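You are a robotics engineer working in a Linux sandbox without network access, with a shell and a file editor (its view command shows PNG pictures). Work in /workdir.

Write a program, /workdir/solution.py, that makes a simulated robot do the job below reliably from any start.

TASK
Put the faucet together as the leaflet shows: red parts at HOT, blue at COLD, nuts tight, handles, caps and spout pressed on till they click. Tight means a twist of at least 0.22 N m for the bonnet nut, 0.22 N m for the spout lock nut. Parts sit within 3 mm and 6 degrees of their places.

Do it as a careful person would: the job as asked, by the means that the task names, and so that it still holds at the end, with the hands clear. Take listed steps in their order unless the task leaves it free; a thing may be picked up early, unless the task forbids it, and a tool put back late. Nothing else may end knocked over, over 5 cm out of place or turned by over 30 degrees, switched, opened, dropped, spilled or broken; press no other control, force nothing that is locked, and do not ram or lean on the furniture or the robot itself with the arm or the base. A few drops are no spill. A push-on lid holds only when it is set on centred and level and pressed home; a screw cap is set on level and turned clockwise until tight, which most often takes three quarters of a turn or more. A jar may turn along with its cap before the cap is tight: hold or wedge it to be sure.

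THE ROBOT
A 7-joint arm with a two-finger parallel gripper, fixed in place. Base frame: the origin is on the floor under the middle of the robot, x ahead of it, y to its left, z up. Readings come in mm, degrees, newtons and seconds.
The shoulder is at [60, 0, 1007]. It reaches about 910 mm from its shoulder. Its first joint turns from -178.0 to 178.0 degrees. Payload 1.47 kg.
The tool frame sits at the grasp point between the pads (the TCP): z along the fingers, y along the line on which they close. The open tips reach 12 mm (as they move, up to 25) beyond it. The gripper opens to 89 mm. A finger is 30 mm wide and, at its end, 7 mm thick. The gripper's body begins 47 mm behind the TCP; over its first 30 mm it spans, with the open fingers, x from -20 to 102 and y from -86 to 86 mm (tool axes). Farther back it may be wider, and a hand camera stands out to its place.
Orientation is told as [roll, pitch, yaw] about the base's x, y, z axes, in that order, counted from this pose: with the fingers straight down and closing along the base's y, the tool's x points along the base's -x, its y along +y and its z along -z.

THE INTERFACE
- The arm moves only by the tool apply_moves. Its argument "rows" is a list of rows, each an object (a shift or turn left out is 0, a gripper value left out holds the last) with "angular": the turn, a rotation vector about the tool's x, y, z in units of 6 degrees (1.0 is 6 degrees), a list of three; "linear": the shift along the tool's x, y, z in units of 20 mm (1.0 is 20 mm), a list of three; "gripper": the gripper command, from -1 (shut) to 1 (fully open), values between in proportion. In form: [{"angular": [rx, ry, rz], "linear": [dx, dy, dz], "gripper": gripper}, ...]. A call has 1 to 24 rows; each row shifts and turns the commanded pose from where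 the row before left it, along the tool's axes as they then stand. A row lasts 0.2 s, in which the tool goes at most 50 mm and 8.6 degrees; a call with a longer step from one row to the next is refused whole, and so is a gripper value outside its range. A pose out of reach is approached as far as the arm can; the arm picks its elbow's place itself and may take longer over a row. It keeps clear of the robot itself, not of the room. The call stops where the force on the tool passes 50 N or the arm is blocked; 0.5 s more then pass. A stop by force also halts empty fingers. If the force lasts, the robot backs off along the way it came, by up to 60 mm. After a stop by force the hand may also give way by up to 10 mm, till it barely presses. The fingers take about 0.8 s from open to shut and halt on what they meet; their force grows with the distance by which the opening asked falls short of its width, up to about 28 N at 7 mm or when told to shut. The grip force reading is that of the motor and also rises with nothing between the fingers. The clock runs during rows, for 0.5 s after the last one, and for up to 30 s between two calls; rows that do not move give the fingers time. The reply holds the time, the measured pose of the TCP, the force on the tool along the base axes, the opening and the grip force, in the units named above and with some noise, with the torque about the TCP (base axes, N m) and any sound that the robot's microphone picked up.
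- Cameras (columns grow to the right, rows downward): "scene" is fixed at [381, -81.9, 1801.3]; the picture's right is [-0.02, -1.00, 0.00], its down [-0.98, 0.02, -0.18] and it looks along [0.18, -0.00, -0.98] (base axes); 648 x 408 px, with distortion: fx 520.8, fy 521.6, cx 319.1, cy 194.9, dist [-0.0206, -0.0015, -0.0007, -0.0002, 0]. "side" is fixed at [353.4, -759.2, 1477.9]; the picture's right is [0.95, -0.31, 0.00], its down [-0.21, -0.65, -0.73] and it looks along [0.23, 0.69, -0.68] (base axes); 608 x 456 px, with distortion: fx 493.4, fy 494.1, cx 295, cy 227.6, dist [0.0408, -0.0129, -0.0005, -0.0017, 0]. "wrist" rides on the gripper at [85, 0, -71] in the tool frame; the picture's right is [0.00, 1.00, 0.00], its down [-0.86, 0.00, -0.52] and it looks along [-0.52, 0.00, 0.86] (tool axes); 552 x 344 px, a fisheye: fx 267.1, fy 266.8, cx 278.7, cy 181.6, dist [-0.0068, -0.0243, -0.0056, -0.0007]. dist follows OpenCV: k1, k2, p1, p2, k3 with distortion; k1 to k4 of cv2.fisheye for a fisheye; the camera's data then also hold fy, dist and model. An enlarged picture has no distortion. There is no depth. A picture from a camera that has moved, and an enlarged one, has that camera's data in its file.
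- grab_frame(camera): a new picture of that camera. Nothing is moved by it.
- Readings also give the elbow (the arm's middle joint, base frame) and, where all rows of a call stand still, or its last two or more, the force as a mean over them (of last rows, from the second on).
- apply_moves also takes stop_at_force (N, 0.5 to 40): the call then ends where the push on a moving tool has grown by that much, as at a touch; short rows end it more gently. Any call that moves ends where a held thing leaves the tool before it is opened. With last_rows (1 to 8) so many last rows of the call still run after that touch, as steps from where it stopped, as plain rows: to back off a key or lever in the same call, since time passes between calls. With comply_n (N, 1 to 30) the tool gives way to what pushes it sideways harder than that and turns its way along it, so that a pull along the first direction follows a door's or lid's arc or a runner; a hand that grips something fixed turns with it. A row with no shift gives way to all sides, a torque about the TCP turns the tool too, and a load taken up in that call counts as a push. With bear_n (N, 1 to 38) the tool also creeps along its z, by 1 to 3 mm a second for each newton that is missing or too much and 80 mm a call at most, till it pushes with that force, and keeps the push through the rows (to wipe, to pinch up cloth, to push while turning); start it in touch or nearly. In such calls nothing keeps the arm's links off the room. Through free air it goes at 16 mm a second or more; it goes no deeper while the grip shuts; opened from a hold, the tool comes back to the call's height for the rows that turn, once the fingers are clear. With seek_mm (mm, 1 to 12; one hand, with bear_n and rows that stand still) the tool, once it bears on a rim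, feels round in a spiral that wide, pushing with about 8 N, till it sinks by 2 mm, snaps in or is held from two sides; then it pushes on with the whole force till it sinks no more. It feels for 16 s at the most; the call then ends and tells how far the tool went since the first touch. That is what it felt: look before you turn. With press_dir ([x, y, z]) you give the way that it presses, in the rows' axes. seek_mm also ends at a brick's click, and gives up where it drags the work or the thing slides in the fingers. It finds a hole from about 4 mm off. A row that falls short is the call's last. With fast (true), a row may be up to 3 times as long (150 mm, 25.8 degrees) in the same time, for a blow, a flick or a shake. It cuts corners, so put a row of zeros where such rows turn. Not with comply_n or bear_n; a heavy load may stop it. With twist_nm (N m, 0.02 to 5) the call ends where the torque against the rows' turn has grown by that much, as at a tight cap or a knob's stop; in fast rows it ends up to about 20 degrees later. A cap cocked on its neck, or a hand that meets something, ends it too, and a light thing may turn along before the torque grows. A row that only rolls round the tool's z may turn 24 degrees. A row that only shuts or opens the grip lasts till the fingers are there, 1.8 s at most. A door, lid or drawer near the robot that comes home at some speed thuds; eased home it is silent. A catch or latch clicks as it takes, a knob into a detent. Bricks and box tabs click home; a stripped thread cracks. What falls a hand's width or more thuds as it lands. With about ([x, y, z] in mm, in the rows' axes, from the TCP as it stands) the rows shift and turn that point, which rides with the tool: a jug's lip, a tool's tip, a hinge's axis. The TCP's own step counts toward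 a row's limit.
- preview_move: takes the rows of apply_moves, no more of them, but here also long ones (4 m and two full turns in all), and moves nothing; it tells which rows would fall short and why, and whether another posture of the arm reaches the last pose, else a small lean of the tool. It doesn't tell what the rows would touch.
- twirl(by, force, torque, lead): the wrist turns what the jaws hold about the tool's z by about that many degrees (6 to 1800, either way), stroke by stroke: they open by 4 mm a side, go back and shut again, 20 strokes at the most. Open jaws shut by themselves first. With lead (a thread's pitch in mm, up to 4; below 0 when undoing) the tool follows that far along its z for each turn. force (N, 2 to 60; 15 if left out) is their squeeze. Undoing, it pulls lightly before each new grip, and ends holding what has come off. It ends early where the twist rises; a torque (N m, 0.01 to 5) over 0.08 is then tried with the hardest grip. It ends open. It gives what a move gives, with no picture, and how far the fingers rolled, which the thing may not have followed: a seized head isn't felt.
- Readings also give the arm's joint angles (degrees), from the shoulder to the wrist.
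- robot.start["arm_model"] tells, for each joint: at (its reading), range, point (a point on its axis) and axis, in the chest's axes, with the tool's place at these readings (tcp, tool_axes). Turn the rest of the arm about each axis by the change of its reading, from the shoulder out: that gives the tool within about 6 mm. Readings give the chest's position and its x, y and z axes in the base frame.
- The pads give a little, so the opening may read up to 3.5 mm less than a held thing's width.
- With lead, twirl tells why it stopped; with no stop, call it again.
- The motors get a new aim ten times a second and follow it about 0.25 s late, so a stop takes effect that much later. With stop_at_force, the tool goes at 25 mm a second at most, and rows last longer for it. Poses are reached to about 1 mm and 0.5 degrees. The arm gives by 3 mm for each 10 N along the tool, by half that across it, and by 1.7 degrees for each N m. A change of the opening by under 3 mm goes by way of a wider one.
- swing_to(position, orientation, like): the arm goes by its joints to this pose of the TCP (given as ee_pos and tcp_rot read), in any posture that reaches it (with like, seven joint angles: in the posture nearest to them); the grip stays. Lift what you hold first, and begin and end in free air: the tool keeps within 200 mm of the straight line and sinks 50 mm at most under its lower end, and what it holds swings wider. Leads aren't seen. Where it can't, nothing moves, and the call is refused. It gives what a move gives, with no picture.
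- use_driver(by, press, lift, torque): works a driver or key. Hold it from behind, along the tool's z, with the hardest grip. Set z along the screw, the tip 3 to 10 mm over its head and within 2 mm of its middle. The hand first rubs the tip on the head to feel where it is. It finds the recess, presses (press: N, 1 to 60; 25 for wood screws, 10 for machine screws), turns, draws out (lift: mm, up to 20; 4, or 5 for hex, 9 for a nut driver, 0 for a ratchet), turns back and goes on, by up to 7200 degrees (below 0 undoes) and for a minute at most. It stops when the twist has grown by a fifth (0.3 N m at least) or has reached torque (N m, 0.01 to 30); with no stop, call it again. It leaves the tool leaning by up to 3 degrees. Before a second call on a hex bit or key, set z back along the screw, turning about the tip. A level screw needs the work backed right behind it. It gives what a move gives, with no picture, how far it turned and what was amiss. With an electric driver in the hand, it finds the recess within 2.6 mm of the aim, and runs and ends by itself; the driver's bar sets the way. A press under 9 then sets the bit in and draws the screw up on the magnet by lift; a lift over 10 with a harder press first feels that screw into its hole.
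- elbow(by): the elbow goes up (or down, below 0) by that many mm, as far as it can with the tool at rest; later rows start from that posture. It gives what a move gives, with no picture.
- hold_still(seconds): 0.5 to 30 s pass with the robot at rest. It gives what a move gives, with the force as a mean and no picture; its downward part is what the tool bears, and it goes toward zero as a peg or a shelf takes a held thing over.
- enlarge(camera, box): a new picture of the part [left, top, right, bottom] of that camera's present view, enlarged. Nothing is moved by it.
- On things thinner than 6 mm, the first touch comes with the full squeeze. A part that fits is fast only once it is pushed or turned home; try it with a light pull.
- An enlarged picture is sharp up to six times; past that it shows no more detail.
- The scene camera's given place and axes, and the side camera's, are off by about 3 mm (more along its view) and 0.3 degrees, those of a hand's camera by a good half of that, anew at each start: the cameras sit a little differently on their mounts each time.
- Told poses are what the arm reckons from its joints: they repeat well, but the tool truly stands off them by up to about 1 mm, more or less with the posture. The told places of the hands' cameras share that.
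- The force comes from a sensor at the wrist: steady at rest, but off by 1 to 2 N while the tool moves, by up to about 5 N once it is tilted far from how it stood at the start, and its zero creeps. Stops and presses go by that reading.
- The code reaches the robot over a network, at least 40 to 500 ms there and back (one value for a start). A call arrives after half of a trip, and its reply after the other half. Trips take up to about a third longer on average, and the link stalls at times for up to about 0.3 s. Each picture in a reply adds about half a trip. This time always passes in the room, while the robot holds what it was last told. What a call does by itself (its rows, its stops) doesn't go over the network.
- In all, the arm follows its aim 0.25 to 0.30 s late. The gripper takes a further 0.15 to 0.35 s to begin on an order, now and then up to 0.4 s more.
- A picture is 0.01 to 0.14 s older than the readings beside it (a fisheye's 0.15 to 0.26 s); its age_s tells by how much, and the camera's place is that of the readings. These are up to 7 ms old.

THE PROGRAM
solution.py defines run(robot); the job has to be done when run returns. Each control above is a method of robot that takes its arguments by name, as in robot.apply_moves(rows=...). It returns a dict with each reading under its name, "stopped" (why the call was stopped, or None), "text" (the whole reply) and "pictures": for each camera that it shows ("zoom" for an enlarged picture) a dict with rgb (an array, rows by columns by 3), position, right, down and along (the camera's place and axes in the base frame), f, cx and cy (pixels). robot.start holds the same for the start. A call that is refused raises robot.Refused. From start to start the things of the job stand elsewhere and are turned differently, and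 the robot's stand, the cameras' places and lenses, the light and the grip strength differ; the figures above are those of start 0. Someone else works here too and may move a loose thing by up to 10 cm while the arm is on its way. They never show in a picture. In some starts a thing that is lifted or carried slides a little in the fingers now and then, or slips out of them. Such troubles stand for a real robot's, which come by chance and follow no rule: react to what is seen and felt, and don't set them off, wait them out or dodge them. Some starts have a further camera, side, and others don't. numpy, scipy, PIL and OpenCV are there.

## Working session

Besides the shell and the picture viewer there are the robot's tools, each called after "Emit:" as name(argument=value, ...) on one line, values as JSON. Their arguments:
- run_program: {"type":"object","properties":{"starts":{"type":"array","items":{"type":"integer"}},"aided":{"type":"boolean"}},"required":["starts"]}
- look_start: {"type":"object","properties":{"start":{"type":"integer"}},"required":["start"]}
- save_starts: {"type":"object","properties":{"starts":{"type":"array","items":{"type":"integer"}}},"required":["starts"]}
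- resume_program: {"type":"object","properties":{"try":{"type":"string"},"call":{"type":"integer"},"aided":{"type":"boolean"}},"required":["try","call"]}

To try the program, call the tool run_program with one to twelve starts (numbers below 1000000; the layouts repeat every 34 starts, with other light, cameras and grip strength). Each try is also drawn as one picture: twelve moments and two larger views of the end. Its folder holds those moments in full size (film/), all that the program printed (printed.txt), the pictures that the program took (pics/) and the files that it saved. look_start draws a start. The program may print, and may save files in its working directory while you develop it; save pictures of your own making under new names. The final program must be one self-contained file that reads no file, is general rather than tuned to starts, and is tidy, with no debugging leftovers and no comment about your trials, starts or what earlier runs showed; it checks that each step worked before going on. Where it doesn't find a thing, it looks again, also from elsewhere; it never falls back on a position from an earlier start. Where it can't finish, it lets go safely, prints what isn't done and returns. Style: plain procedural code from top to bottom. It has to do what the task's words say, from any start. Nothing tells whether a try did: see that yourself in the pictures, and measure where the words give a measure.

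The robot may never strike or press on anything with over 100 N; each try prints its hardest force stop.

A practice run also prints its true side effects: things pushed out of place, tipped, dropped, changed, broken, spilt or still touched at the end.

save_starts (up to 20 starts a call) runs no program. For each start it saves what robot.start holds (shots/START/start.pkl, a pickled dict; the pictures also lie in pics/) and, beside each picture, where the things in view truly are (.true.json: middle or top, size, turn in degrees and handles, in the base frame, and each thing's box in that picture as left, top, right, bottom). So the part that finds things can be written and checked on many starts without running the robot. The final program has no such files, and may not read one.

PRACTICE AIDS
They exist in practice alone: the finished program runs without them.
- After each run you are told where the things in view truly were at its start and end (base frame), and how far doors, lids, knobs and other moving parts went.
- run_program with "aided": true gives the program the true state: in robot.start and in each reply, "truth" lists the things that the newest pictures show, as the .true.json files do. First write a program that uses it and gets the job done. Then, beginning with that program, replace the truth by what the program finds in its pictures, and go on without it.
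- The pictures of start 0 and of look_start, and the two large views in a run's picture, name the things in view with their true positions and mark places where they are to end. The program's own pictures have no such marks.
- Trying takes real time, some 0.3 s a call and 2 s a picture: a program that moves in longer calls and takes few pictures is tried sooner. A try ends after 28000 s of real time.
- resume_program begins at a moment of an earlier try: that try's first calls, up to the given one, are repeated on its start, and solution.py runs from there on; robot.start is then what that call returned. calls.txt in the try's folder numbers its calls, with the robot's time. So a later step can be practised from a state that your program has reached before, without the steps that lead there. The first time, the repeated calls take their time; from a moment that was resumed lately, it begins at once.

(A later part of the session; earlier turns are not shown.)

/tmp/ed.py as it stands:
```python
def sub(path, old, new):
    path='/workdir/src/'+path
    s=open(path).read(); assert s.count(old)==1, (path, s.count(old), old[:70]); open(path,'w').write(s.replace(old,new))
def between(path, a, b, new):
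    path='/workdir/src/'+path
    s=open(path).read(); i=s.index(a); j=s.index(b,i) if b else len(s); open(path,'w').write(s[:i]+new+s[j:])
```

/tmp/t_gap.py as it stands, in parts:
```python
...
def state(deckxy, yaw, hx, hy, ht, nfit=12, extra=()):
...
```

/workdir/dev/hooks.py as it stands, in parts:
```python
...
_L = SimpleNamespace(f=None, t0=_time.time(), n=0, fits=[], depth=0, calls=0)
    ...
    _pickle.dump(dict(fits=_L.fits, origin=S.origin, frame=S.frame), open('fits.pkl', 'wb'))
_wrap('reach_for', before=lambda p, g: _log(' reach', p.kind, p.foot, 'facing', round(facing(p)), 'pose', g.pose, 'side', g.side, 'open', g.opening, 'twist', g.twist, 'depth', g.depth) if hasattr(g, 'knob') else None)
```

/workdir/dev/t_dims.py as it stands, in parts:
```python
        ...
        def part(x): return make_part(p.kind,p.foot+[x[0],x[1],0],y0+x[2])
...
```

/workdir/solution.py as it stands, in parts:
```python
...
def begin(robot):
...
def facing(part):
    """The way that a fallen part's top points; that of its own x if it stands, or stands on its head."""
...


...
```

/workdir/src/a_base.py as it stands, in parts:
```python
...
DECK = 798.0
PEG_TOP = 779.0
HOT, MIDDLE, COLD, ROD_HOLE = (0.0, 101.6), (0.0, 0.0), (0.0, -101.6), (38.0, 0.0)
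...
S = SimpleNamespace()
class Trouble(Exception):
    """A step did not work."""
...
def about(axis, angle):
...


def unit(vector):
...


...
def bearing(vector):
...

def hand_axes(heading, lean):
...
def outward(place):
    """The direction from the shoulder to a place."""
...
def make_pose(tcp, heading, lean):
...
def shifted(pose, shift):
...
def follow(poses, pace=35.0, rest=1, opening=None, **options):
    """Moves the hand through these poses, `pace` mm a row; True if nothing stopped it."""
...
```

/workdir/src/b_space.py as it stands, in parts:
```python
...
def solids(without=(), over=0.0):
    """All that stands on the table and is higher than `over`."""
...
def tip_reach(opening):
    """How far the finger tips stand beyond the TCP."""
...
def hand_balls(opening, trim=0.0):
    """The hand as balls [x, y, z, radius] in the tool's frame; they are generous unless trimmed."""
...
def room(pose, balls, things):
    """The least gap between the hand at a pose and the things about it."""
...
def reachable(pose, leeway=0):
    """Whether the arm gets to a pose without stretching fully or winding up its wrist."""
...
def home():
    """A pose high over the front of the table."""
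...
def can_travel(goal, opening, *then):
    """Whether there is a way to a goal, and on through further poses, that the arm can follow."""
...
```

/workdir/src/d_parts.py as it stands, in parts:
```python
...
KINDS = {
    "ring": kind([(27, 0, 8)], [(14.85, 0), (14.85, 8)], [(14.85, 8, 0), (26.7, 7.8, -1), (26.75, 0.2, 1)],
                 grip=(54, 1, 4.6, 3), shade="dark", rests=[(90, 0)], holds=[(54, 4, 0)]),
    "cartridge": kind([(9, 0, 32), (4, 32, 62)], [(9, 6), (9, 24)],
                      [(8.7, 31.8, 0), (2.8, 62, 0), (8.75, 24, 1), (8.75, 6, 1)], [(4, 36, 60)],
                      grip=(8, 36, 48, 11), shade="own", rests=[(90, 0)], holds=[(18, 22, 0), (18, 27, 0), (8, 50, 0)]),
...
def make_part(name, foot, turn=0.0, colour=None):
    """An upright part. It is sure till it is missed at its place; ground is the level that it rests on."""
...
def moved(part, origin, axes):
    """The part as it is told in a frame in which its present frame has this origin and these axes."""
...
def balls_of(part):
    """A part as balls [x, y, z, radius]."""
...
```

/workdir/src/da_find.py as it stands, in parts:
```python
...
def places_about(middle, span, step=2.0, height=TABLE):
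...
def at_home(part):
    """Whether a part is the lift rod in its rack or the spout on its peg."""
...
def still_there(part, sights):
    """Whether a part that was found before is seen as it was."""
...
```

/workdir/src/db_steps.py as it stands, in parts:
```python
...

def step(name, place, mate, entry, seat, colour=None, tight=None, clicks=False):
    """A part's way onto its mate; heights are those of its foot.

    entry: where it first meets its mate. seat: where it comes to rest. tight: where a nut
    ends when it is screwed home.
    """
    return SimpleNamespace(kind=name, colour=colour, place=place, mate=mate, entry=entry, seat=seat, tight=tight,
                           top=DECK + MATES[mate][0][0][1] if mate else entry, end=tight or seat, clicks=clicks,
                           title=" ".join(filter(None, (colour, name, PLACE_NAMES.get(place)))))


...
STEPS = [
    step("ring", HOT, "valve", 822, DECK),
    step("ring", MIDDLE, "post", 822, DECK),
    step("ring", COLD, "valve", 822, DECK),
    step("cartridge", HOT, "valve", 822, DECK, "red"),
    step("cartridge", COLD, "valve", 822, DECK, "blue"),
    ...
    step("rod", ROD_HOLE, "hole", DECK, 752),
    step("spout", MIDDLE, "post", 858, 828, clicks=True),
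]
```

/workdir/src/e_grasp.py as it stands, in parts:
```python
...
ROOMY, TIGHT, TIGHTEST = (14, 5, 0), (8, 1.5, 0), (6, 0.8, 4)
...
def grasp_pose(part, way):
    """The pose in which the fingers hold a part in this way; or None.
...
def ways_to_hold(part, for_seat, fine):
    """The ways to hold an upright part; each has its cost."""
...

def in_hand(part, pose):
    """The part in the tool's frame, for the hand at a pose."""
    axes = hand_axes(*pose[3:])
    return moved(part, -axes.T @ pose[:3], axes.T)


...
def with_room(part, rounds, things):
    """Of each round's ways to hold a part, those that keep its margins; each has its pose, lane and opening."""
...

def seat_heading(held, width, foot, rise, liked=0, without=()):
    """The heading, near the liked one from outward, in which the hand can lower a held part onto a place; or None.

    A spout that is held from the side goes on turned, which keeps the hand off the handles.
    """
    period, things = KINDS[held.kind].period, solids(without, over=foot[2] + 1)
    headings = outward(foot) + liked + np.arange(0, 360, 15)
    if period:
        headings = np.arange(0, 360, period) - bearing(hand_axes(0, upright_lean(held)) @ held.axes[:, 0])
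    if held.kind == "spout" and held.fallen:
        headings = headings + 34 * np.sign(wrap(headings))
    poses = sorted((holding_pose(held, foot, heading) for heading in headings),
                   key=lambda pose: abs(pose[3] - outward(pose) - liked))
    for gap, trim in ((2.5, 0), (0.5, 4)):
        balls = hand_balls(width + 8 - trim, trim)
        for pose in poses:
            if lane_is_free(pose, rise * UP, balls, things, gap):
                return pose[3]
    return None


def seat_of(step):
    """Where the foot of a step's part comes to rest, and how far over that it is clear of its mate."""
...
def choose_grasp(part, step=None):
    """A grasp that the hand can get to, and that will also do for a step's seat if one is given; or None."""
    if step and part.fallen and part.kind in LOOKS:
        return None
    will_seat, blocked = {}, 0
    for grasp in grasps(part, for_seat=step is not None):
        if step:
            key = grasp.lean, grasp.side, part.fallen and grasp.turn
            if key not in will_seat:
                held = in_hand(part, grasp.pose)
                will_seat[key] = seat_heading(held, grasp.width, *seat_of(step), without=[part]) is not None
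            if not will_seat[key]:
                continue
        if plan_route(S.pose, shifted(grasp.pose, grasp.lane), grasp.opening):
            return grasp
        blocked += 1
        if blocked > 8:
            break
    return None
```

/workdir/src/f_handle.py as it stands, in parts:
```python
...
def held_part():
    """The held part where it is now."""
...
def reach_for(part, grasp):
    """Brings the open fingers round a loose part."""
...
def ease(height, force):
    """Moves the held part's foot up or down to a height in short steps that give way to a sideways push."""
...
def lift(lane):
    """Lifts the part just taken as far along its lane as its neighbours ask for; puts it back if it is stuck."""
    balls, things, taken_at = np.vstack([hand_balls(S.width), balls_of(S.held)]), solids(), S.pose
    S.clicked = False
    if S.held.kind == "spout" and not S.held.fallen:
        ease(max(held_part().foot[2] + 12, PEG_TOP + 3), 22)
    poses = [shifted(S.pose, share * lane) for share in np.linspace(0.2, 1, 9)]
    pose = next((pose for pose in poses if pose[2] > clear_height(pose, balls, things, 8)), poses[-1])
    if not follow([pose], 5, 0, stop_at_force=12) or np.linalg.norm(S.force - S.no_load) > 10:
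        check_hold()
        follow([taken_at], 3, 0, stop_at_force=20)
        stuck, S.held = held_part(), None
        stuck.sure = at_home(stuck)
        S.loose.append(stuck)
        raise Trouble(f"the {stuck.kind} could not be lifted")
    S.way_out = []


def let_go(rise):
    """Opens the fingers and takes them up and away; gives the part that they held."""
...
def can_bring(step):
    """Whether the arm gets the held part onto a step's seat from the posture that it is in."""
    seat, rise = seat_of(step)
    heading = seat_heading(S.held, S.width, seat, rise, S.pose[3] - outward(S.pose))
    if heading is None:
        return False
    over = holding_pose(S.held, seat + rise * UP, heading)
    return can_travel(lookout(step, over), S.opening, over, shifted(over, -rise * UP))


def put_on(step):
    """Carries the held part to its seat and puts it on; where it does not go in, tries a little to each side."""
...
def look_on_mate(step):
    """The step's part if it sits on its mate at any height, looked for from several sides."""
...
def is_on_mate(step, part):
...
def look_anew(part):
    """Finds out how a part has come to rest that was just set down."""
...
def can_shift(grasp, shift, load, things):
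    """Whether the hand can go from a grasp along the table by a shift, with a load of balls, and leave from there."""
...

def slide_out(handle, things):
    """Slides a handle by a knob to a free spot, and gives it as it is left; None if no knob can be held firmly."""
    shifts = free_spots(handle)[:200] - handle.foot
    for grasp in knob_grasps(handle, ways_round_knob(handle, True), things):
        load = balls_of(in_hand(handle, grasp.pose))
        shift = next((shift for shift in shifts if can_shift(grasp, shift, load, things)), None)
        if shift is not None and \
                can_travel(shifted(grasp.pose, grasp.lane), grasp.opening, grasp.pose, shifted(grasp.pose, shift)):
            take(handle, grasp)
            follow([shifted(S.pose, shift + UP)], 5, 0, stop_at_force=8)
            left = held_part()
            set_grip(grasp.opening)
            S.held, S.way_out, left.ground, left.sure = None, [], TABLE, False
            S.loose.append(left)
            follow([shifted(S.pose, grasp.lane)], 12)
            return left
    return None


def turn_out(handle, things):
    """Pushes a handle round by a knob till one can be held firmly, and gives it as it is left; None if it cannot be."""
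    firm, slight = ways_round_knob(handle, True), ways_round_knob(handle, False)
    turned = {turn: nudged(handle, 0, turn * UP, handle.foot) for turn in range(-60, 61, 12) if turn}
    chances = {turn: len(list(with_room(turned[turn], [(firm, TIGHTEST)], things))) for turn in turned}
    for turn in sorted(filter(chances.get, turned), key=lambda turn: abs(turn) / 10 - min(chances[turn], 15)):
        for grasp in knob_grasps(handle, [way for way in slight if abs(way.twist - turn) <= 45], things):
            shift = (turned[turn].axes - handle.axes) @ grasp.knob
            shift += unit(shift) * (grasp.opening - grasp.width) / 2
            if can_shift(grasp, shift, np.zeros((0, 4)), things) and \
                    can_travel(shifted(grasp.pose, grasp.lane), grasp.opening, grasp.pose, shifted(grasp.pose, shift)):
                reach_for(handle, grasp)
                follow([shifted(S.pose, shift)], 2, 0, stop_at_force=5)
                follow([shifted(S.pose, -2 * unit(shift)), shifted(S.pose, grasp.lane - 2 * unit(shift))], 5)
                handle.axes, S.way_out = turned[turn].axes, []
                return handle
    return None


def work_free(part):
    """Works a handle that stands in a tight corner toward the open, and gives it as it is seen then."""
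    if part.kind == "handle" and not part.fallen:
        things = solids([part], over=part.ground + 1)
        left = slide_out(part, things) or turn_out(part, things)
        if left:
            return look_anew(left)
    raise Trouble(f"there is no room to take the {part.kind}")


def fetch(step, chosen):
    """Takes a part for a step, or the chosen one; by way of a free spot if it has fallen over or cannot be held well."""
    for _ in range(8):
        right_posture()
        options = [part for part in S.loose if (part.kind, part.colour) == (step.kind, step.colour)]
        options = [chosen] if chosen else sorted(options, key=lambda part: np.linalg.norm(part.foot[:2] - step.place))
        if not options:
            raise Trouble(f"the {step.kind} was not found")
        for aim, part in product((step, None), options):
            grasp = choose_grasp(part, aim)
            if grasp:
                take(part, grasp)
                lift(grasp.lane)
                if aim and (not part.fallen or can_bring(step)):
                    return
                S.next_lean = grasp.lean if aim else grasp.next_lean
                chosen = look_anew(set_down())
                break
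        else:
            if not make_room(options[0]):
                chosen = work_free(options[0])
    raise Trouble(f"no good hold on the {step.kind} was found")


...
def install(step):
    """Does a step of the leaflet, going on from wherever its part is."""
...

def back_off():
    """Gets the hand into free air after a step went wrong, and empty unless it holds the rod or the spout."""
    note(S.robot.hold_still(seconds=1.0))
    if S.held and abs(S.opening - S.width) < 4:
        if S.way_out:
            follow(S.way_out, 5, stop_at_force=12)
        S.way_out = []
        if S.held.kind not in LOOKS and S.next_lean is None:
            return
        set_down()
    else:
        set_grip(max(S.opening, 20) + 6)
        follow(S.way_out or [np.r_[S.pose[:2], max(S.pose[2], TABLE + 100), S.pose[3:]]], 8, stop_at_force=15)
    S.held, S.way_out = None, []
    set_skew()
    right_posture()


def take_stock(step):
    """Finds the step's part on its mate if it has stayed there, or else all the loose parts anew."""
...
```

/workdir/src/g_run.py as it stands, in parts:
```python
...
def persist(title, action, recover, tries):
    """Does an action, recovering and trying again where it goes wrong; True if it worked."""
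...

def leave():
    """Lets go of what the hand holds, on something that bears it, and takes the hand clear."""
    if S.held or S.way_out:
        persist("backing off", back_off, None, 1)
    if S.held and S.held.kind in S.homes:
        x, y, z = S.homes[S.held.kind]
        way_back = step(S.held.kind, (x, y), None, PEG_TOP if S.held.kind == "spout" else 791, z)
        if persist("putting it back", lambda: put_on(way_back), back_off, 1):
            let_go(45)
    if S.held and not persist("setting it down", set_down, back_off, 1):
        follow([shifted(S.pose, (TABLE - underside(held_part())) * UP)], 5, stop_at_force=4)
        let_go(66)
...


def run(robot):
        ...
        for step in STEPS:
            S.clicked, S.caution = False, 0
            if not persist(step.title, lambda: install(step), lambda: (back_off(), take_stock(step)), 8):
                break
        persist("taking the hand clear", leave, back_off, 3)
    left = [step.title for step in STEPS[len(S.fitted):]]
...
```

View /workdir/runs/080_start33/film.png

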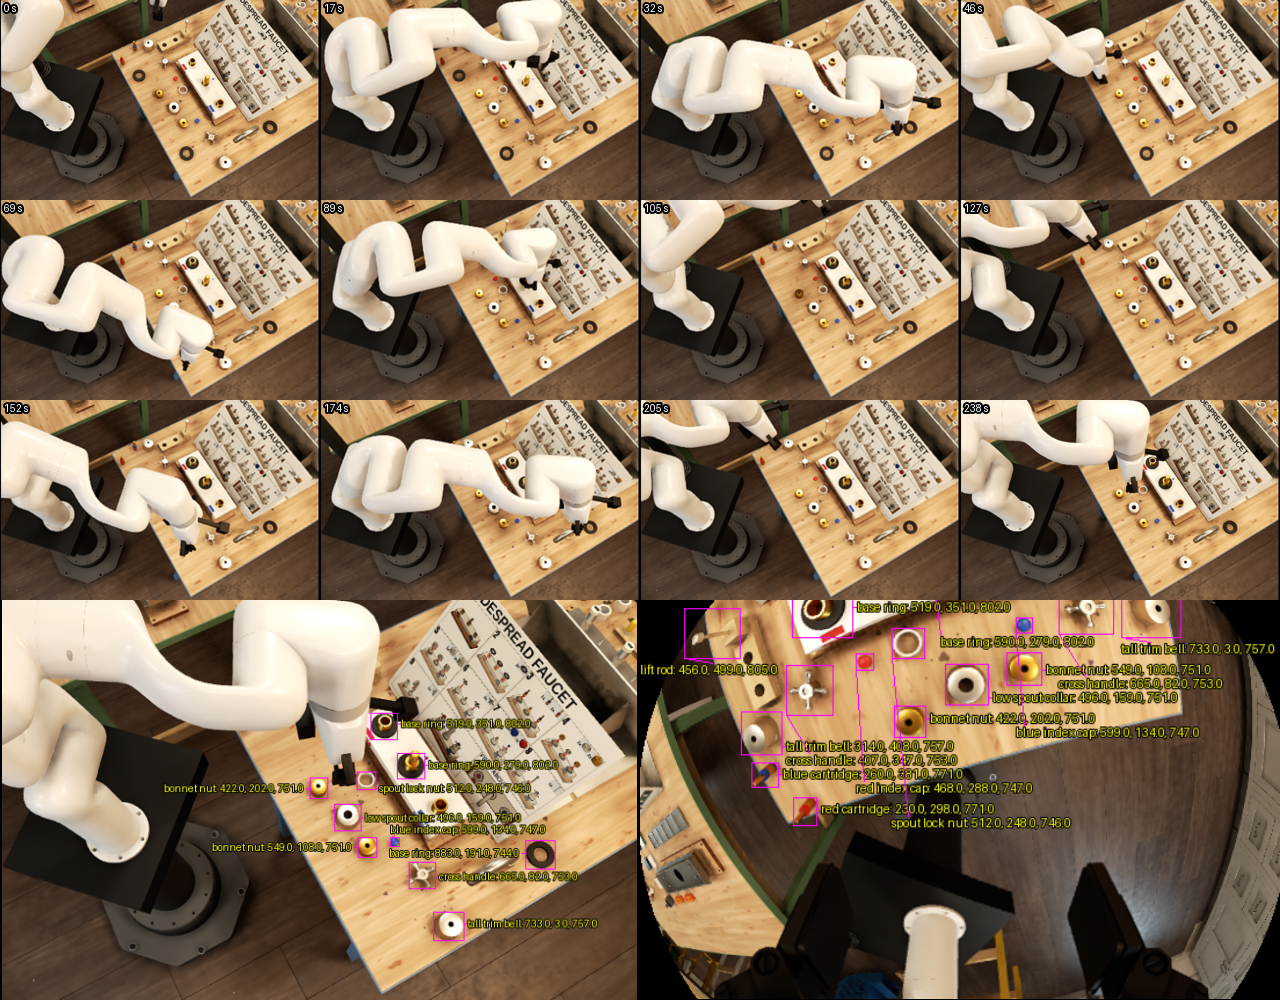

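```bash
cd /workdir; cat > /tmp/t_ring.py <<'E'
exec(open('/tmp/t_gap.py').read().split("if __name__")[0])
def rstate(x=145,y=-269.4,deck=((590,279),45)):
    h=state(*deck,-105,-192,0,nfit=2)
    r=make_part('ring',[x,y,740]); S.loose.append(r); S.loose.append(make_part('bell',[-94,-296,740])); return r
if __name__=='__main__':
    r=rstate(); print(S.shoulder,outward(r.foot),np.hypot(*(r.foot-S.shoulder)[:2]))
    things=solids([r],over=741); out=[]
    KINDS['ring'].high=7
    for turn,lean,side in product(range(-180,180,10),range(0,80,4),(0,-5,5,-9,9,-14,14)):
        way=SimpleNamespace(turn=turn,lean=lean,side=side,width=54,span=54,low=1)
        p=grasp_pose(r,way)
        if p is None or not reachable(p,8): continue
        out.append((round(float(room(p,hand_balls(60,4),things)),1),turn,lean,side,bool(reachable(p)),p))
    out.sort(key=lambda o:-o[0]); print(len(out))
    for o in out[:10]: print(o)
    for lean in range(0,70,6): print(lean,[t for t in range(-180,180,15) if reachable(make_pose(r.foot+[0,0,22]-hand_axes(t,lean)[:,2]*[20,20,0],t,lean))])
E
python3 /tmp/t_ring.py; awk '$2>95 && $2<150' runs/080_start33/calls.txt | tr '\n' ';'
```

```text
[-572.   177.5 1007. ] -31.932232468781358 844.9052932096633
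49
(-17.1, -20, 60, -5, True, array([ 131.8, -264.6,  765.9,  -20. ,   60. ]))
(-19.9, -20, 36, -5, False, array([ 138.2, -266.9,  768.3,  -20. ,   36. ]))
(-20.3, -30, 52, -5, True, array([ 134.6, -263.4,  767.2,  -30. ,   52. ]))
(-20.4, 10, 60, -5, False, array([ 131.2, -271.8,  765.9,   10. ,   60. ]))
(-20.6, -30, 48, -5, True, array([ 135.6, -264. ,  767.7,  -30. ,   48. ]))
(-20.9, -20, 56, -5, True, array([ 132.7, -264.9,  766.6,  -20. ,   56. ]))
(-21.6, -30, 56, -5, True, array([ 133.7, -262.9,  766.6,  -30. ,   56. ]))
(-21.8, -30, 44, -5, True, array([ 136.6, -264.6,  768. ,  -30. ,   44. ]))
(-22.0, -30, 60, -5, True, array([ 132.8, -262.4,  765.9,  -30. ,   60. ]))
(-22.2, -30, 36, -5, False, array([ 138.8, -265.8,  768.3,  -30. ,   36. ]))
0 []
6 []
12 []
18 []
24 []
30 []
36 [-30]
42 [-45, -30, -15]
48 [-60, -45, -30, -15, 0]
54 [-60, -45, -30, -15, 0]
60 [-60, -45, -30, -15, 0]
66 [-60, -45, -30, -15, 0]
63 96.2 s apply_moves;64 97.8 s apply_moves;65 98.0 s enlarge;66 100.2 s hold_still;67 101.2 s apply_moves;68 102.3 s apply_moves;69 102.5 s preview_move;70 105.3 s apply_moves;71 105.5 s enlarge;72 105.7 s preview_move;73 108.0 s apply_moves;74 108.1 s enlarge;75 108.3 s preview_move;76 110.6 s apply_moves;77 110.7 s enlarge;78 110.9 s preview_move;79 113.2 s apply_moves;80 113.3 s enlarge;81 113.5 s preview_move;82 115.8 s apply_moves;83 115.9 s enlarge;84 118.7 s hold_still;85 119.6 s apply_moves;86 120.7 s apply_moves;87 120.8 s preview_move;88 124.5 s apply_moves;89 124.6 s enlarge;90 124.8 s preview_move;91 127.3 s apply_moves;92 127.4 s enlarge;93 127.6 s preview_move;94 129.9 s apply_moves;95 130.0 s enlarge;96 130.2 s preview_move;97 132.5 s apply_moves;98 132.6 s enlarge;99 132.8 s preview_move;100 135.1 s apply_moves;101 135.2 s enlarge;102 138.1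 s hold_still;103 139.0 s apply_moves;104 140.1 s apply_moves;105 140.2 s preview_move;106 143.9 s apply_moves;107 144.0 s enlarge;108 144.2 s preview_move;109 146.5 s apply_moves;110 146.6 s enlarge;111 146.8 s preview_move;112 149.1 s apply_moves;113 149.2 s enlarge;114 149.4 s preview_move;
```

```bash
cd /workdir; cat > /tmp/t_ring2.py <<'E'
exec(open('/tmp/t_ring.py').read().split("if __name__=='__main__':\n    r=")[0])
r=rstate()
for label,without in (('spout in',[r]),('spout out',[r,S.loose[1]])):
    things=solids(without,over=741)
    for name,width,offs in (('wall',18,(-21,21)),('hook',0,(0,)),('wide',60,(0,))):
        out=[]; hb=hand_balls(width,4)
        for heading,lean,off,ahead in product(range(-75,30,5),range(24,76,4),offs,(-10,0) if name!='hook' else (-8,)):
            ax=hand_axes(heading,lean); H=about('z',heading)
            corner=r.foot+H@[ahead,off,1.5]
            # lowest corner of the tips at `corner`
            xs=ax[:,0]*np.sign(-ax[2,0])
            p=make_pose(corner-15*xs-ax[:,2]*tip_reach(width),heading,lean)
            if not reachable(p,8): continue
            out.append((round(float(room(p,hb,things)),1),heading,lean,off,ahead,bool(reachable(p))))
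        out.sort(key=lambda o:-o[0]); print(label,name,out[:5])
E
time python3 /tmp/t_ring2.py
```

```text
spout in wall [(-10.8, -40, 32, -21, -10, False), (-11.9, -10, 32, 21, -10, False), (-12.5, -45, 40, -21, -10, True), (-12.5, -45, 44, -21, -10, True), (-12.7, -45, 44, -21, 0, True)]
spout in hook [(-10.5, -30, 36, 0, -8, True), (-13.5, -30, 40, 0, -8, True), (-13.9, -30, 48, 0, -8, True), (-14.2, -30, 68, 0, -8, True), (-14.8, -30, 44, 0, -8, True)]
spout in wide [(-15.9, -20, 68, 0, 0, True), (-16.4, 5, 68, 0, -10, True), (-16.4, 10, 68, 0, -10, True), (-17.0, -20, 64, 0, 0, True), (-17.1, -20, 56, 0, -10, True)]
spout out wall [(14.9, 0, 48, -21, -10, False), (14.5, -5, 48, -21, -10, True), (12.3, -5, 44, -21, -10, False), (11.5, -10, 48, -21, -10, True), (11.0, 0, 52, -21, 0, False)]
spout out hook [(12.1, 5, 48, 0, -8, False), (9.4, 5, 52, 0, -8, True), (8.9, 0, 52, 0, -8, True), (8.2, 0, 44, 0, -8, False), (8.2, 0, 48, 0, -8, True)]
spout out wide [(5.5, 5, 52, 0, -10, True), (3.8, 5, 48, 0, -10, False), (2.7, 5, 56, 0, 0, False), (2.4, 5, 52, 0, 0, False), (2.2, 0, 56, 0, -10, True)]
real	0m1.535s
user	0m1.488s
sys	0m0.115s
```

```bash
cd /workdir; cat > /tmp/t_ring3.py <<'E'
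exec(open('/tmp/t_ring.py').read().split("if __name__=='__main__':\n    r=")[0])
r=rstate()
things=solids([r],over=741)
for name,spots in (('hole',((-5,0),(-4,-5),(0,-7))),('top',((-15,-15),(-8,-20),(0,-21)))):
  for trim in (4,):
    out=[]
    for width in (0,40,60,75,88):
        hb=hand_balls(width,trim)
        for heading,lean,sgn,(ahead,off) in product(range(-70,20,4),range(28,80,4),(-1,1),spots):
            ax=hand_axes(heading,lean); H=about('z',heading)
            corner=r.foot+H@[ahead,off,2 if name=='hole' else 8]
            xs=ax[:,0]*np.sign(-ax[2,0])
            p=make_pose(corner-15*xs-ax[:,2]*tip_reach(width)+H@[0,sgn*(width/2+3.5),0],heading,lean)
            if not reachable(p,6): continue
            out.append((round(float(room(p,hb,things)),1),width,heading,lean,sgn,ahead,off,bool(reachable(p))))
    out.sort(key=lambda o:-o[0]); print(name,out[:6]); print([o for o in out if o[-1]][:4])
E
time python3 /tmp/t_ring3.py; grep -n "def look_at" -A32 src/*.py | cut -d- -f3- | head -50; grep -n "def survey" -A40 src/da_find.py; grep -n "def at_home" -A8 src/*.py; grep -n "def missing" -A10 src/*.py
```

```text
hole [(-9.5, 0, -38, 36, -1, 0, -7, False), (-9.6, 0, -30, 36, 1, -4, -5, False), (-9.7, 0, -30, 36, 1, 0, -7, False), (-9.9, 0, -34, 36, 1, 0, -7, False), (-10.5, 0, -26, 36, 1, -5, 0, False), (-10.6, 0, -34, 36, -1, -4, -5, False)]
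[(-10.8, 0, -30, 36, 1, -5, 0, True), (-11.7, 0, -34, 36, -1, -5, 0, True), (-12.3, 0, -38, 48, -1, 0, -7, True), (-12.5, 40, -50, 44, -1, -4, -5, True)]
top [(-5.5, 88, -14, 48, -1, -15, -15, False), (-5.6, 75, -10, 56, -1, -8, -20, False), (-5.8, 60, -6, 56, -1, -8, -20, False), (-6.2, 40, -2, 56, -1, -8, -20, False), (-6.6, 88, -14, 56, -1, -8, -20, False), (-6.9, 60, -10, 56, -1, 0, -21, False)]
[(-8.7, 88, -14, 52, -1, -15, -15, True), (-9.1, 88, -14, 60, -1, -8, -20, True), (-9.2, 60, -10, 56, -1, -8, -20, True), (-9.8, 88, -14, 76, -1, -15, -15, True)]
src/c_see.py:81:def look_at(place, distance, turn=0.0, slant=0.0, screens=None):
    """Points the hand's camera at a place past any screens; if it can, `slant` off the vertical from the side `turn`."""
    right_posture()
    things, balls = solids(), hand_balls(WIDE_OPEN)
    wanted = about("z", outward(place) + turn) @ about("y", slant) @ -UP
    options = []
    for side, lean in product(range(-120, 121, 20), range(-12, 63, 6)):
        axes = hand_axes(outward(place) + side, lean)
        sight = axes @ about("y", -18) @ UP
        pose = make_pose(place - distance * sight - axes @ S.lens.eye, outward(place) + side, lean)
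        hidden = screens is not None and not in_sight(place - distance * sight, place[None], screens)[0]
        options.append((np.linalg.norm(sight - wanted) + abs(side - turn) / 600 + 2 * hidden, pose))
    for _, pose in sorted(options, key=lambda option: option[0]):
        if reachable(pose) and room(pose, balls, things) > 20 and can_travel(pose, WIDE_OPEN):
            travel(pose, WIDE_OPEN)
            return
    raise Trouble("no place to look from")


# ---------------------------------------------------------------- fitting outlines to edges

def circle(centre, radius, start=0, end=360, count=36):
    """Points of a level circle, each with its tangent."""
    angles = np.radians(start + (end - start) * (np.arange(count) + 0.5) / count)
    spokes = np.c_[np.cos(angles), np.sin(angles), 0 * angles]
    return np.c_[centre + radius * spokes, np.cross(UP, spokes)]


def line(start, end, count=10):
    points = np.linspace(start, end, count + 2)[1:-1]
    return np.c_[points, np.tile(unit(np.subtract(end, start)), (count, 1))]


335:def survey():
336-    """Looks the table over from above till all the parts are found, also from other sides and as fallen over."""
337-    rounds = (((60, 250), (-150, 215), (-150, 0), (-150, -215), (50, -250)),
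338-              ((170, -280), (-60, -270), (-220, -110), (-40, 0), (-220, 110), (-60, 270), (170, 280)))
339-    before, sights = S.loose, []
340-    for middles in rounds:
341-        for x, y in middles:
342-            middle = np.array([x, y, TABLE + 20])
343-            look_at(middle, 350)
344-            sights.append((middle, zoom(around(middle, 150))))
345-        S.backdrop = S.backdrop or [view for _, view in sights]
346-        if not (S.stands or find_stands(sights)):
347-            continue
348-        if before and middles is rounds[0]:
349-            S.loose = [part for part in before if part.sure and (at_home(part) or still_there(part, sights))]
350-        names, passed_over = sorted({name for name, _ in missing() if name in LOOKS}), []
351-        finds = [find for middle, view in sights for find in spot(view, free_places(middle, 190), names)]
352-        take_in(finds, not before, passed_over)
353-        if before or middles is rounds[1]:
354-            finds = [find for item in missing() for middle, view in sights
355-                     for find in spot_fallen(view, free_places(middle, 190), *item)]
356-            take_in([make_part(name, foot) for name, foot in S.homes.items()], False, passed_over)
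357-            take_in(finds + before, False, passed_over)
358-        if not missing():
359-            return
360-        sights = []
361-    if not S.stands:
362-        raise Trouble("the lift rod or the spout was not found")
src/da_find.py:306:def at_home(part):
src/da_find.py-307-    """Whether a part is the lift rod in its rack or the spout on its peg."""
src/da_find.py-308-    return np.linalg.norm(part.foot - S.homes.get(part.kind, 0)) < 6
src/da_find.py-309-
src/da_find.py-310-
src/da_find.py-311-def still_there(part, sights):
src/da_find.py-312-    """Whether a part that was found before is seen as it was."""
src/da_find.py-313-    for middle, view in sights:
src/da_find.py-314-        if np.linalg.norm(part.foot - middle) < 230 and in_picture(view, project(view, part.foot)):
src/da_find.py:300:def missing():
src/da_find.py-301-    """The kind and colour of each part that is neither fitted nor found."""
src/da_find.py-302-    wanted = Counter((step.kind, step.colour) for step in STEPS[len(S.fitted):])
src/da_find.py-303-    return sorted(wanted - Counter((part.kind, part.colour) for part in S.loose))
src/da_find.py-304-
src/da_find.py-305-
src/da_find.py-306-def at_home(part):
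src/da_find.py-307-    """Whether a part is the lift rod in its rack or the spout on its peg."""
src/da_find.py-308-    return np.linalg.norm(part.foot - S.homes.get(part.kind, 0)) < 6
src/da_find.py-309-
src/da_find.py-310-
real	0m6.579s
user	0m5.598s
sys	0m0.141s
```

```bash
cd /workdir; cat > /tmp/e4.py <<'E'
exec(open('/tmp/ed.py').read())
sub('db_steps.py','def step(name, place, mate, entry, seat, colour=None, tight=None, clicks=False):','def step(name, place, mate, entry, seat, colour=None, tight=None, clicks=False, turn=0):')
sub('db_steps.py','''    ends when it is screwed home.
''','''    ends when it is screwed home. turn: how far it stands turned from the front.
''')
sub('db_steps.py','end=tight or seat, clicks=clicks,','end=tight or seat, clicks=clicks, turn=turn,')
sub('db_steps.py','''    step("spout", MIDDLE, "post", 858, 828, clicks=True),
]
''','''    step("spout", MIDDLE, "post", 858, 828, clicks=True),
]

# Where the spout waits while a part is taken from behind its peg; it is turned, so that it does not click on.
WAITING = step("spout", MIDDLE, "post", 858, 826, turn=-35)


def way_home(name):
    """The way of the rod back into its rack, or of the spout back onto its peg."""
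    x, y, z = S.homes[name]
    return step(name, (x, y), None, PEG_TOP if name == "spout" else 791, z)
''')
sub('e_grasp.py','''def seat_heading(held, width, foot, rise, liked=0, without=()):
    """The heading, near the liked one from outward, in which the hand can lower a held part onto a place; or None.
''','''def seat_heading(held, width, step, liked=0, without=()):
    """The heading, near the liked one from outward, in which the hand can lower a held part onto a step's seat; or None.
''')
sub('e_grasp.py','''    period, things = KINDS[held.kind].period, solids(without, over=foot[2] + 1)
''','''    foot, rise = seat_of(step)
    period, things = KINDS[held.kind].period, solids(without, over=foot[2] + 1)
''')
sub('e_grasp.py','''headings = np.arange(0, 360, period) - bearing(''','''headings = step.turn + np.arange(0, 360, period) - bearing(''')
sub('e_grasp.py','''    if held.kind == "spout" and held.fallen:''','''    if held.kind == "spout" and held.fallen and not step.turn:''')
sub('e_grasp.py','seat_heading(held, grasp.width, *seat_of(step), without=[part])','seat_heading(held, grasp.width, step, without=[part])')
s=open('/workdir/src/f_handle.py').read(); assert s.count('seat_heading(S.held, S.width, seat, rise, ')==2
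open('/workdir/src/f_handle.py','w').write(s.replace('seat_heading(S.held, S.width, seat, rise, ','seat_heading(S.held, S.width, step, '))
sub('e_grasp.py','def in_hand(part, pose):','''def ways_into_bore():
    """The ways to dip the lower corner of the shut fingers into a ring that lies flat."""
    return [SimpleNamespace(knob=about("z", turn) @ [-1, 0, 2], turn=turn, lean=lean, side=-15, depth=0, width=0, span=0,
                            cost=abs(lean - 45) / 4) for turn, lean in product(range(0, 360, 5), range(36, 57, 4))]


def in_hand(part, pose):''')
sub('f_handle.py','''        ease(max(held_part().foot[2] + 12, PEG_TOP + 3), 22)''','''        height = held_part().foot[2]
        ease(max(height + 12, (WAITING.entry if height > DECK else PEG_TOP) + 3), 22)''')
between('f_handle.py','def work_free(part):','def fetch(step, chosen):','''def drag_out(ring, things):
    """Drags a ring by its bore to where it can be taken, and gives it as it is left; None if that cannot be done."""
    spots = sorted(places_about(ring.foot, 100, 10), key=lambda spot: np.linalg.norm(spot - ring.foot))
    spots = [spot for spot in spots if abs(spot[1]) < 315 and (spot - ring.foot) @ unit(S.shoulder - ring.foot) > 10]
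    hooks, holds = ways_into_bore(), list(ways_to_hold(ring, False, False))
    for margins in (ROOMY, TIGHT):
        for hook in islice(with_room(ring, [(hooks, (0, 5, 0)), (hooks, (0, 2, 4))], things), 4):
            for spot in spots:
                left, shift = moved(ring, spot - ring.foot, np.eye(3)), spot - ring.foot + 5 * unit(spot - ring.foot)
                if can_shift(hook, shift, balls_of(in_hand(ring, hook.pose)), things) \\
                        and any(with_room(left, [(holds, margins)], things)) \\
                        and can_travel(shifted(hook.pose, hook.lane), 0, hook.pose, shifted(hook.pose, shift)):
                    push(ring, hook, shift)
                    ring.foot = left.foot
                    return ring
    return None


def work_free(part):
    """Works a handle or a ring that stands in a tight corner toward the open, and gives it as it is seen then."""
    things, left = solids([part], over=part.ground + 1), None
    if part.kind == "handle" and not part.fallen:
        left = slide_out(part, things) or turn_out(part, things)
    if part.kind == "ring" and not part.fallen:
        left = drag_out(part, things)
    if left is None:
        raise Trouble(f"there is no room to take the {part.kind}")
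    return look_anew(left)


''')
between('f_handle.py','''                reach_for(handle, grasp)
''','''                return handle
''','''                push(handle, grasp, shift)
                handle.axes = turned[turn].axes
''')
sub('f_handle.py','def slide_out(handle, things):','''def push(part, grasp, shift):
    """Brings the fingers to a part without closing them, moves them along the table by a shift, and takes them away."""
    reach_for(part, grasp)
    follow([shifted(S.pose, shift)], 2, 0, stop_at_force=6)
    follow([shifted(S.pose, -2 * unit(shift)), shifted(S.pose, grasp.lane - 2 * unit(shift))], 5)
    S.way_out = []


def slide_out(handle, things):''')
sub('f_handle.py','def back_off():','''def spout_bars(step):
    """Whether a step's ring lies behind the spout's peg and cannot be taken there."""
    rings, peg = [part for part in S.loose if part.kind == step.kind == "ring"], S.homes["spout"]
    return step.place != MIDDLE and len(rings) > 0 and all(
        ring.foot[0] > peg[0] and np.linalg.norm(ring.foot - peg) < 200 and not choose_grasp(ring) for ring in rings)


def hang_spout(step):
    """Stands the spout where it is to wait, and sees that it is there."""
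    spout = next((part for part in S.loose if part.kind == "spout"), None)
    if not (S.held or (spout and is_on_mate(step, spout))):
        fetch(step, spout)
    if S.held:
        put_on(step)
        spout = let_go(45)
    seen = look_on_mate(step)
    if seen is None:
        raise Trouble("the spout is not seen where it is to wait")
    seen.sure, seen.ground = True, seen.foot[2]
    S.loose = [part for part in S.loose if part is not spout] + [seen]


def back_off():''')
sub('da_find.py','''            S.loose = [part for part in before if part.sure and (at_home(part) or still_there(part, sights))]''','''            S.loose = [part for part in before
                       if part.sure and (at_home(part) or is_on_mate(WAITING, part) or still_there(part, sights))]''')
sub('g_run.py','''        x, y, z = S.homes[S.held.kind]
        way_back = step(S.held.kind, (x, y), None, PEG_TOP if S.held.kind == "spout" else 791, z)
        if persist("putting it back", lambda: put_on(way_back), back_off, 1):''','''        if persist("putting it back", lambda: put_on(way_home(S.held.kind)), back_off, 1):''')
sub('g_run.py','''            S.clicked, S.caution = False, 0
            if not persist(step.title, lambda: install(step), lambda: (back_off(), take_stock(step)), 8):
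                break
''','''            jobs = [(install, step)]
            if spout_bars(step):
                jobs = [(hang_spout, WAITING), *jobs, (hang_spout, way_home("spout"))]
            if not all(carry_out(*job) for job in jobs):
                break
''')
sub('g_run.py','def leave():','''def carry_out(action, step):
    S.clicked, S.caution = False, 0
    return persist(step.title, lambda: action(step), lambda: (back_off(), take_stock(step)), 8)


def leave():''')
E
python3 /tmp/e4.py; cat > /tmp/t_ring4.py <<'E'
exec(open('/tmp/t_ring.py').read().split("if __name__=='__main__':\n    r=")[0])
r=rstate(); S.homes={'spout':np.array([55,-250,748.]),'rod':np.array([60,250,744.])}
t=time.time(); print('bars',spout_bars(STEPS[2]),time.time()-t)
g=choose_grasp(S.loose[1],WAITING); print('park grasp',g and g.pose)
S.loose[1]=make_part('spout',[0,0,826],-35)
print('plain',choose_grasp(r))
def push(p,g,shift): print('push',g.pose,g.lane,shift)
t=time.time(); left=drag_out(r,solids([r],over=741)); print(left and left.foot,time.time()-t)
for aim in (STEPS[2],None):
    g=choose_grasp(r,aim); print(g and (g.pose,g.side,g.opening,g.lane))
g=choose_grasp(S.loose[1],way_home('spout')); print('back',g and g.pose)
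E
timeout 120 python3 /tmp/t_ring4.py; grep -n "def make_part" -A5 src/d_parts.py; grep -n "S.homes" src/*.py | cut -c1-150
```

```text
bars True 0.625244140625
park grasp [  38.5 -250.   866.1   -0.    24. ]
plain None
push [ 135.5 -269.4  769.8   -0.    48. ] [ 0.  0. 67.] [-34.7 -11.6   0. ]
[ 115.  -279.4  740. ] 0.448441743850708
(array([ 108.2, -279.4,  768.1,    0. ,   42. ]), -8, 68, array([ 0.,  0., 67.]))
(array([ 108.2, -279.4,  768.1,    0. ,   42. ]), -8, 68, array([ 0.,  0., 67.]))
back [-13.5   9.4 944.1 -35.   24. ]
94:def make_part(name, foot, turn=0.0, colour=None):
95-    """An upright part. It is sure till it is missed at its place; ground is the level that it rests on."""
96-    return SimpleNamespace(kind=name, colour=colour, foot=np.array(foot, float), axes=about("z", turn),
97-                           ground=foot[2], sure=True, fallen=False, score=0.6)
98-
99-
src/c_see.py:280:    S.held, S.next_lean, S.clicked, S.caution, S.off_centre, S.homes, S.skew = None, None, False, 0, [0.0], {}, np.eye(3)
src/da_find.py:296:    S.homes = {part.kind: part.foot for part in found}
src/da_find.py:308:    return np.linalg.norm(part.foot - S.homes.get(part.kind, 0)) < 6
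src/da_find.py:357:            take_in([make_part(name, foot) for name, foot in S.homes.items()], False, passed_over)
src/db_steps.py:41:    x, y, z = S.homes[name]
src/f_handle.py:607:    rings, peg = [part for part in S.loose if part.kind == step.kind == "ring"], S.homes["spout"]
src/g_run.py:25:    if S.held and S.held.kind in S.homes:
```

```bash
cd /workdir; cat > /tmp/e5.py <<'E'
exec(open('/tmp/ed.py').read())
sub('f_handle.py','''    seen.sure, seen.ground = True, seen.foot[2]
''','')
sub('da_find.py','if part.sure and (at_home(part) or is_on_mate(WAITING, part) or still_there(part, sights))]','if is_on_mate(WAITING, part) or (part.sure and (at_home(part) or still_there(part, sights)))]')
sub('f_handle.py','''    for margins in (ROOMY, TIGHT):
        for hook in''','''    for margins, lean in ((TIGHT, 32), (ROOMY, 45), (TIGHT, 45)):
        ways = [way for way in holds if abs(way.lean) <= lean]
        for hook in''')
sub('f_handle.py','with_room(left, [(holds, margins)], things)','with_room(left, [(ways, margins)], things)')
E
python3 /tmp/e5.py; timeout 100 python3 /tmp/t_ring4.py
cat > /tmp/body33.py <<'E'
def run(robot):
    begin(robot)
    if persist("finding the deck", measure_deck, lambda: None, 3) and persist("finding the parts", survey, back_off, 2):
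        for step in STEPS[:3]:
            jobs = [(install, step)]
            if spout_bars(step):
                jobs = [(hang_spout, WAITING), *jobs, (hang_spout, way_home("spout"))]
            for action, each in jobs:
                S.clicked, S.caution = False, 0
                if not persist(each.title, lambda: action(each), lambda: (back_off(), take_stock(each)), 2): break
    print('fitted',len(S.fitted),[(p.kind,p.foot.round(1),round(facing(p))) for p in S.loose if p.kind=='spout'])
    _pickle.dump(dict(fits=_L.fits, origin=S.origin, frame=S.frame), open('fits.pkl', 'wb'))
E
sed -i "s/'twist', g.twist, 'depth', g.depth/'depth', g.depth/" dev/hooks.py
cp /tmp/body33.py dev/resumed.py; python3 dev/build.py hooks resumed; python3 -m py_compile solution.py
```

```text
bars True 0.261167049407959
park grasp [  38.5 -250.   866.1   -0.    24. ]
plain None
push [ 135.5 -269.4  769.8   -0.    48. ] [ 0.  0. 67.] [-44.9 -11.2   0. ]
[ 105.  -279.4  740. ] 0.7162103652954102
(array([  98.4, -277.6,  768.1,  -15. ,   42. ]), -8, 68, array([ 0.,  0., 67.]))
(array([  98.4, -277.6,  768.1,  -15. ,   42. ]), -8, 68, array([ 0.,  0., 67.]))
back [-13.5   9.4 944.1 -35.   24. ]
2332 lines
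```

Emit:
run_program(starts=[33], aided=true)

```text
start 33: the program ran to its end; ended at 269 s after 158 calls; force stops 0; side effects: none; picture: runs/081_start33/film.png
truly, at the start (base frame, mm): base ring middle [316.0, 261.0, 744.0], turned -31.0 degrees; base ring middle [590.0, 0.0, 744.0], turned 88.0 degrees; base ring middle [883.0, 191.0, 744.0], turned -64.0 degrees; red cartridge middle [230.0, 298.0, 771.0], turned 124.0 degrees; tall trim bell middle [314.0, 408.0, 757.0], turned 41.0 degrees; blue cartridge middle [260.0, 381.0, 771.0], turned -173.0 degrees; tall trim bell middle [733.0, 3.0, 757.0], turned -121.0 degrees; low spout collar middle [496.0, 159.0, 751.0], turned -55.0 degrees; lift rod middle [456.0, 499.0, 805.0], turned -45.0 degrees; bonnet nut middle [422.0, 202.0, 751.0], turned 97.0 degrees; cross handle middle [407.0, 347.0, 753.0], turned 21.0 degrees; red index cap middle [468.0, 288.0, 747.0], turned -137.0 degrees; bonnet nut middle [549.0, 108.0, 751.0], turned 137.0 degrees; cross handle middle [665.0, 82.0, 753.0], turned -135.0 degrees; blue index cap middle [599.0, 134.0, 747.0], turned 25.0 degrees; spout lock nut middle [512.0, 248.0, 746.0], turned 0.0 degrees
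truly, at the end (base frame, mm): base ring middle [519.0, 351.0, 802.0], turned -28.0 degrees; base ring middle [590.0, 279.0, 802.0], turned 116.0 degrees; base ring middle [883.0, 191.0, 744.0], turned -64.0 degrees; red cartridge middle [230.0, 298.0, 771.0], turned 124.0 degrees; tall trim bell middle [314.0, 408.0, 757.0], turned 41.0 degrees; blue cartridge middle [260.0, 381.0, 771.0], turned -173.0 degrees; tall trim bell middle [733.0, 3.0, 757.0], turned -121.0 degrees; low spout collar middle [496.0, 159.0, 751.0], turned -55.0 degrees; lift rod middle [456.0, 499.0, 805.0], turned -45.0 degrees; bonnet nut middle [422.0, 202.0, 751.0], turned 97.0 degrees; cross handle middle [407.0, 347.0, 753.0], turned 21.0 degrees; red index cap middle [468.0, 288.0, 747.0], turned -137.0 degrees; bonnet nut middle [549.0, 108.0, 751.0], turned 137.0 degrees; cross handle middle [665.0, 82.0, 753.0], turned -135.0 degrees; blue index cap middle [599.0, 134.0, 747.0], turned 25.0 degrees; spout lock nut middle [512.0, 248.0, 746.0], turned 0.0 degrees
ring at HOT: something is in the way of the ring
ring at COLD: the ring is hidden
ring at COLD: the ring is hidden
fitted 2 [('spout', array([ -0.8,   0.6, 826. ]), -37)]
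```

```bash
cd /workdir; ls -la solution.py /tmp/solution_080.py; wc -l src/*.py; ls -d tries/* 2>/dev/null | tail -5; ls -d */ | tail -20
```

```text
-rw-r--r-- 1 agent agent 108116 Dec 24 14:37 /tmp/solution_080.py
-rw-r--r-- 1 agent agent 118151 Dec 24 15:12 solution.py
   168 src/a_base.py
   216 src/b_space.py
   285 src/c_see.py
   197 src/d_parts.py
   363 src/da_find.py
    44 src/db_steps.py
   258 src/e_grasp.py
   654 src/f_handle.py
    46 src/g_run.py
  2231 total
__pycache__/
dev/
pics/
runs/
shots/
src/
start0/
```

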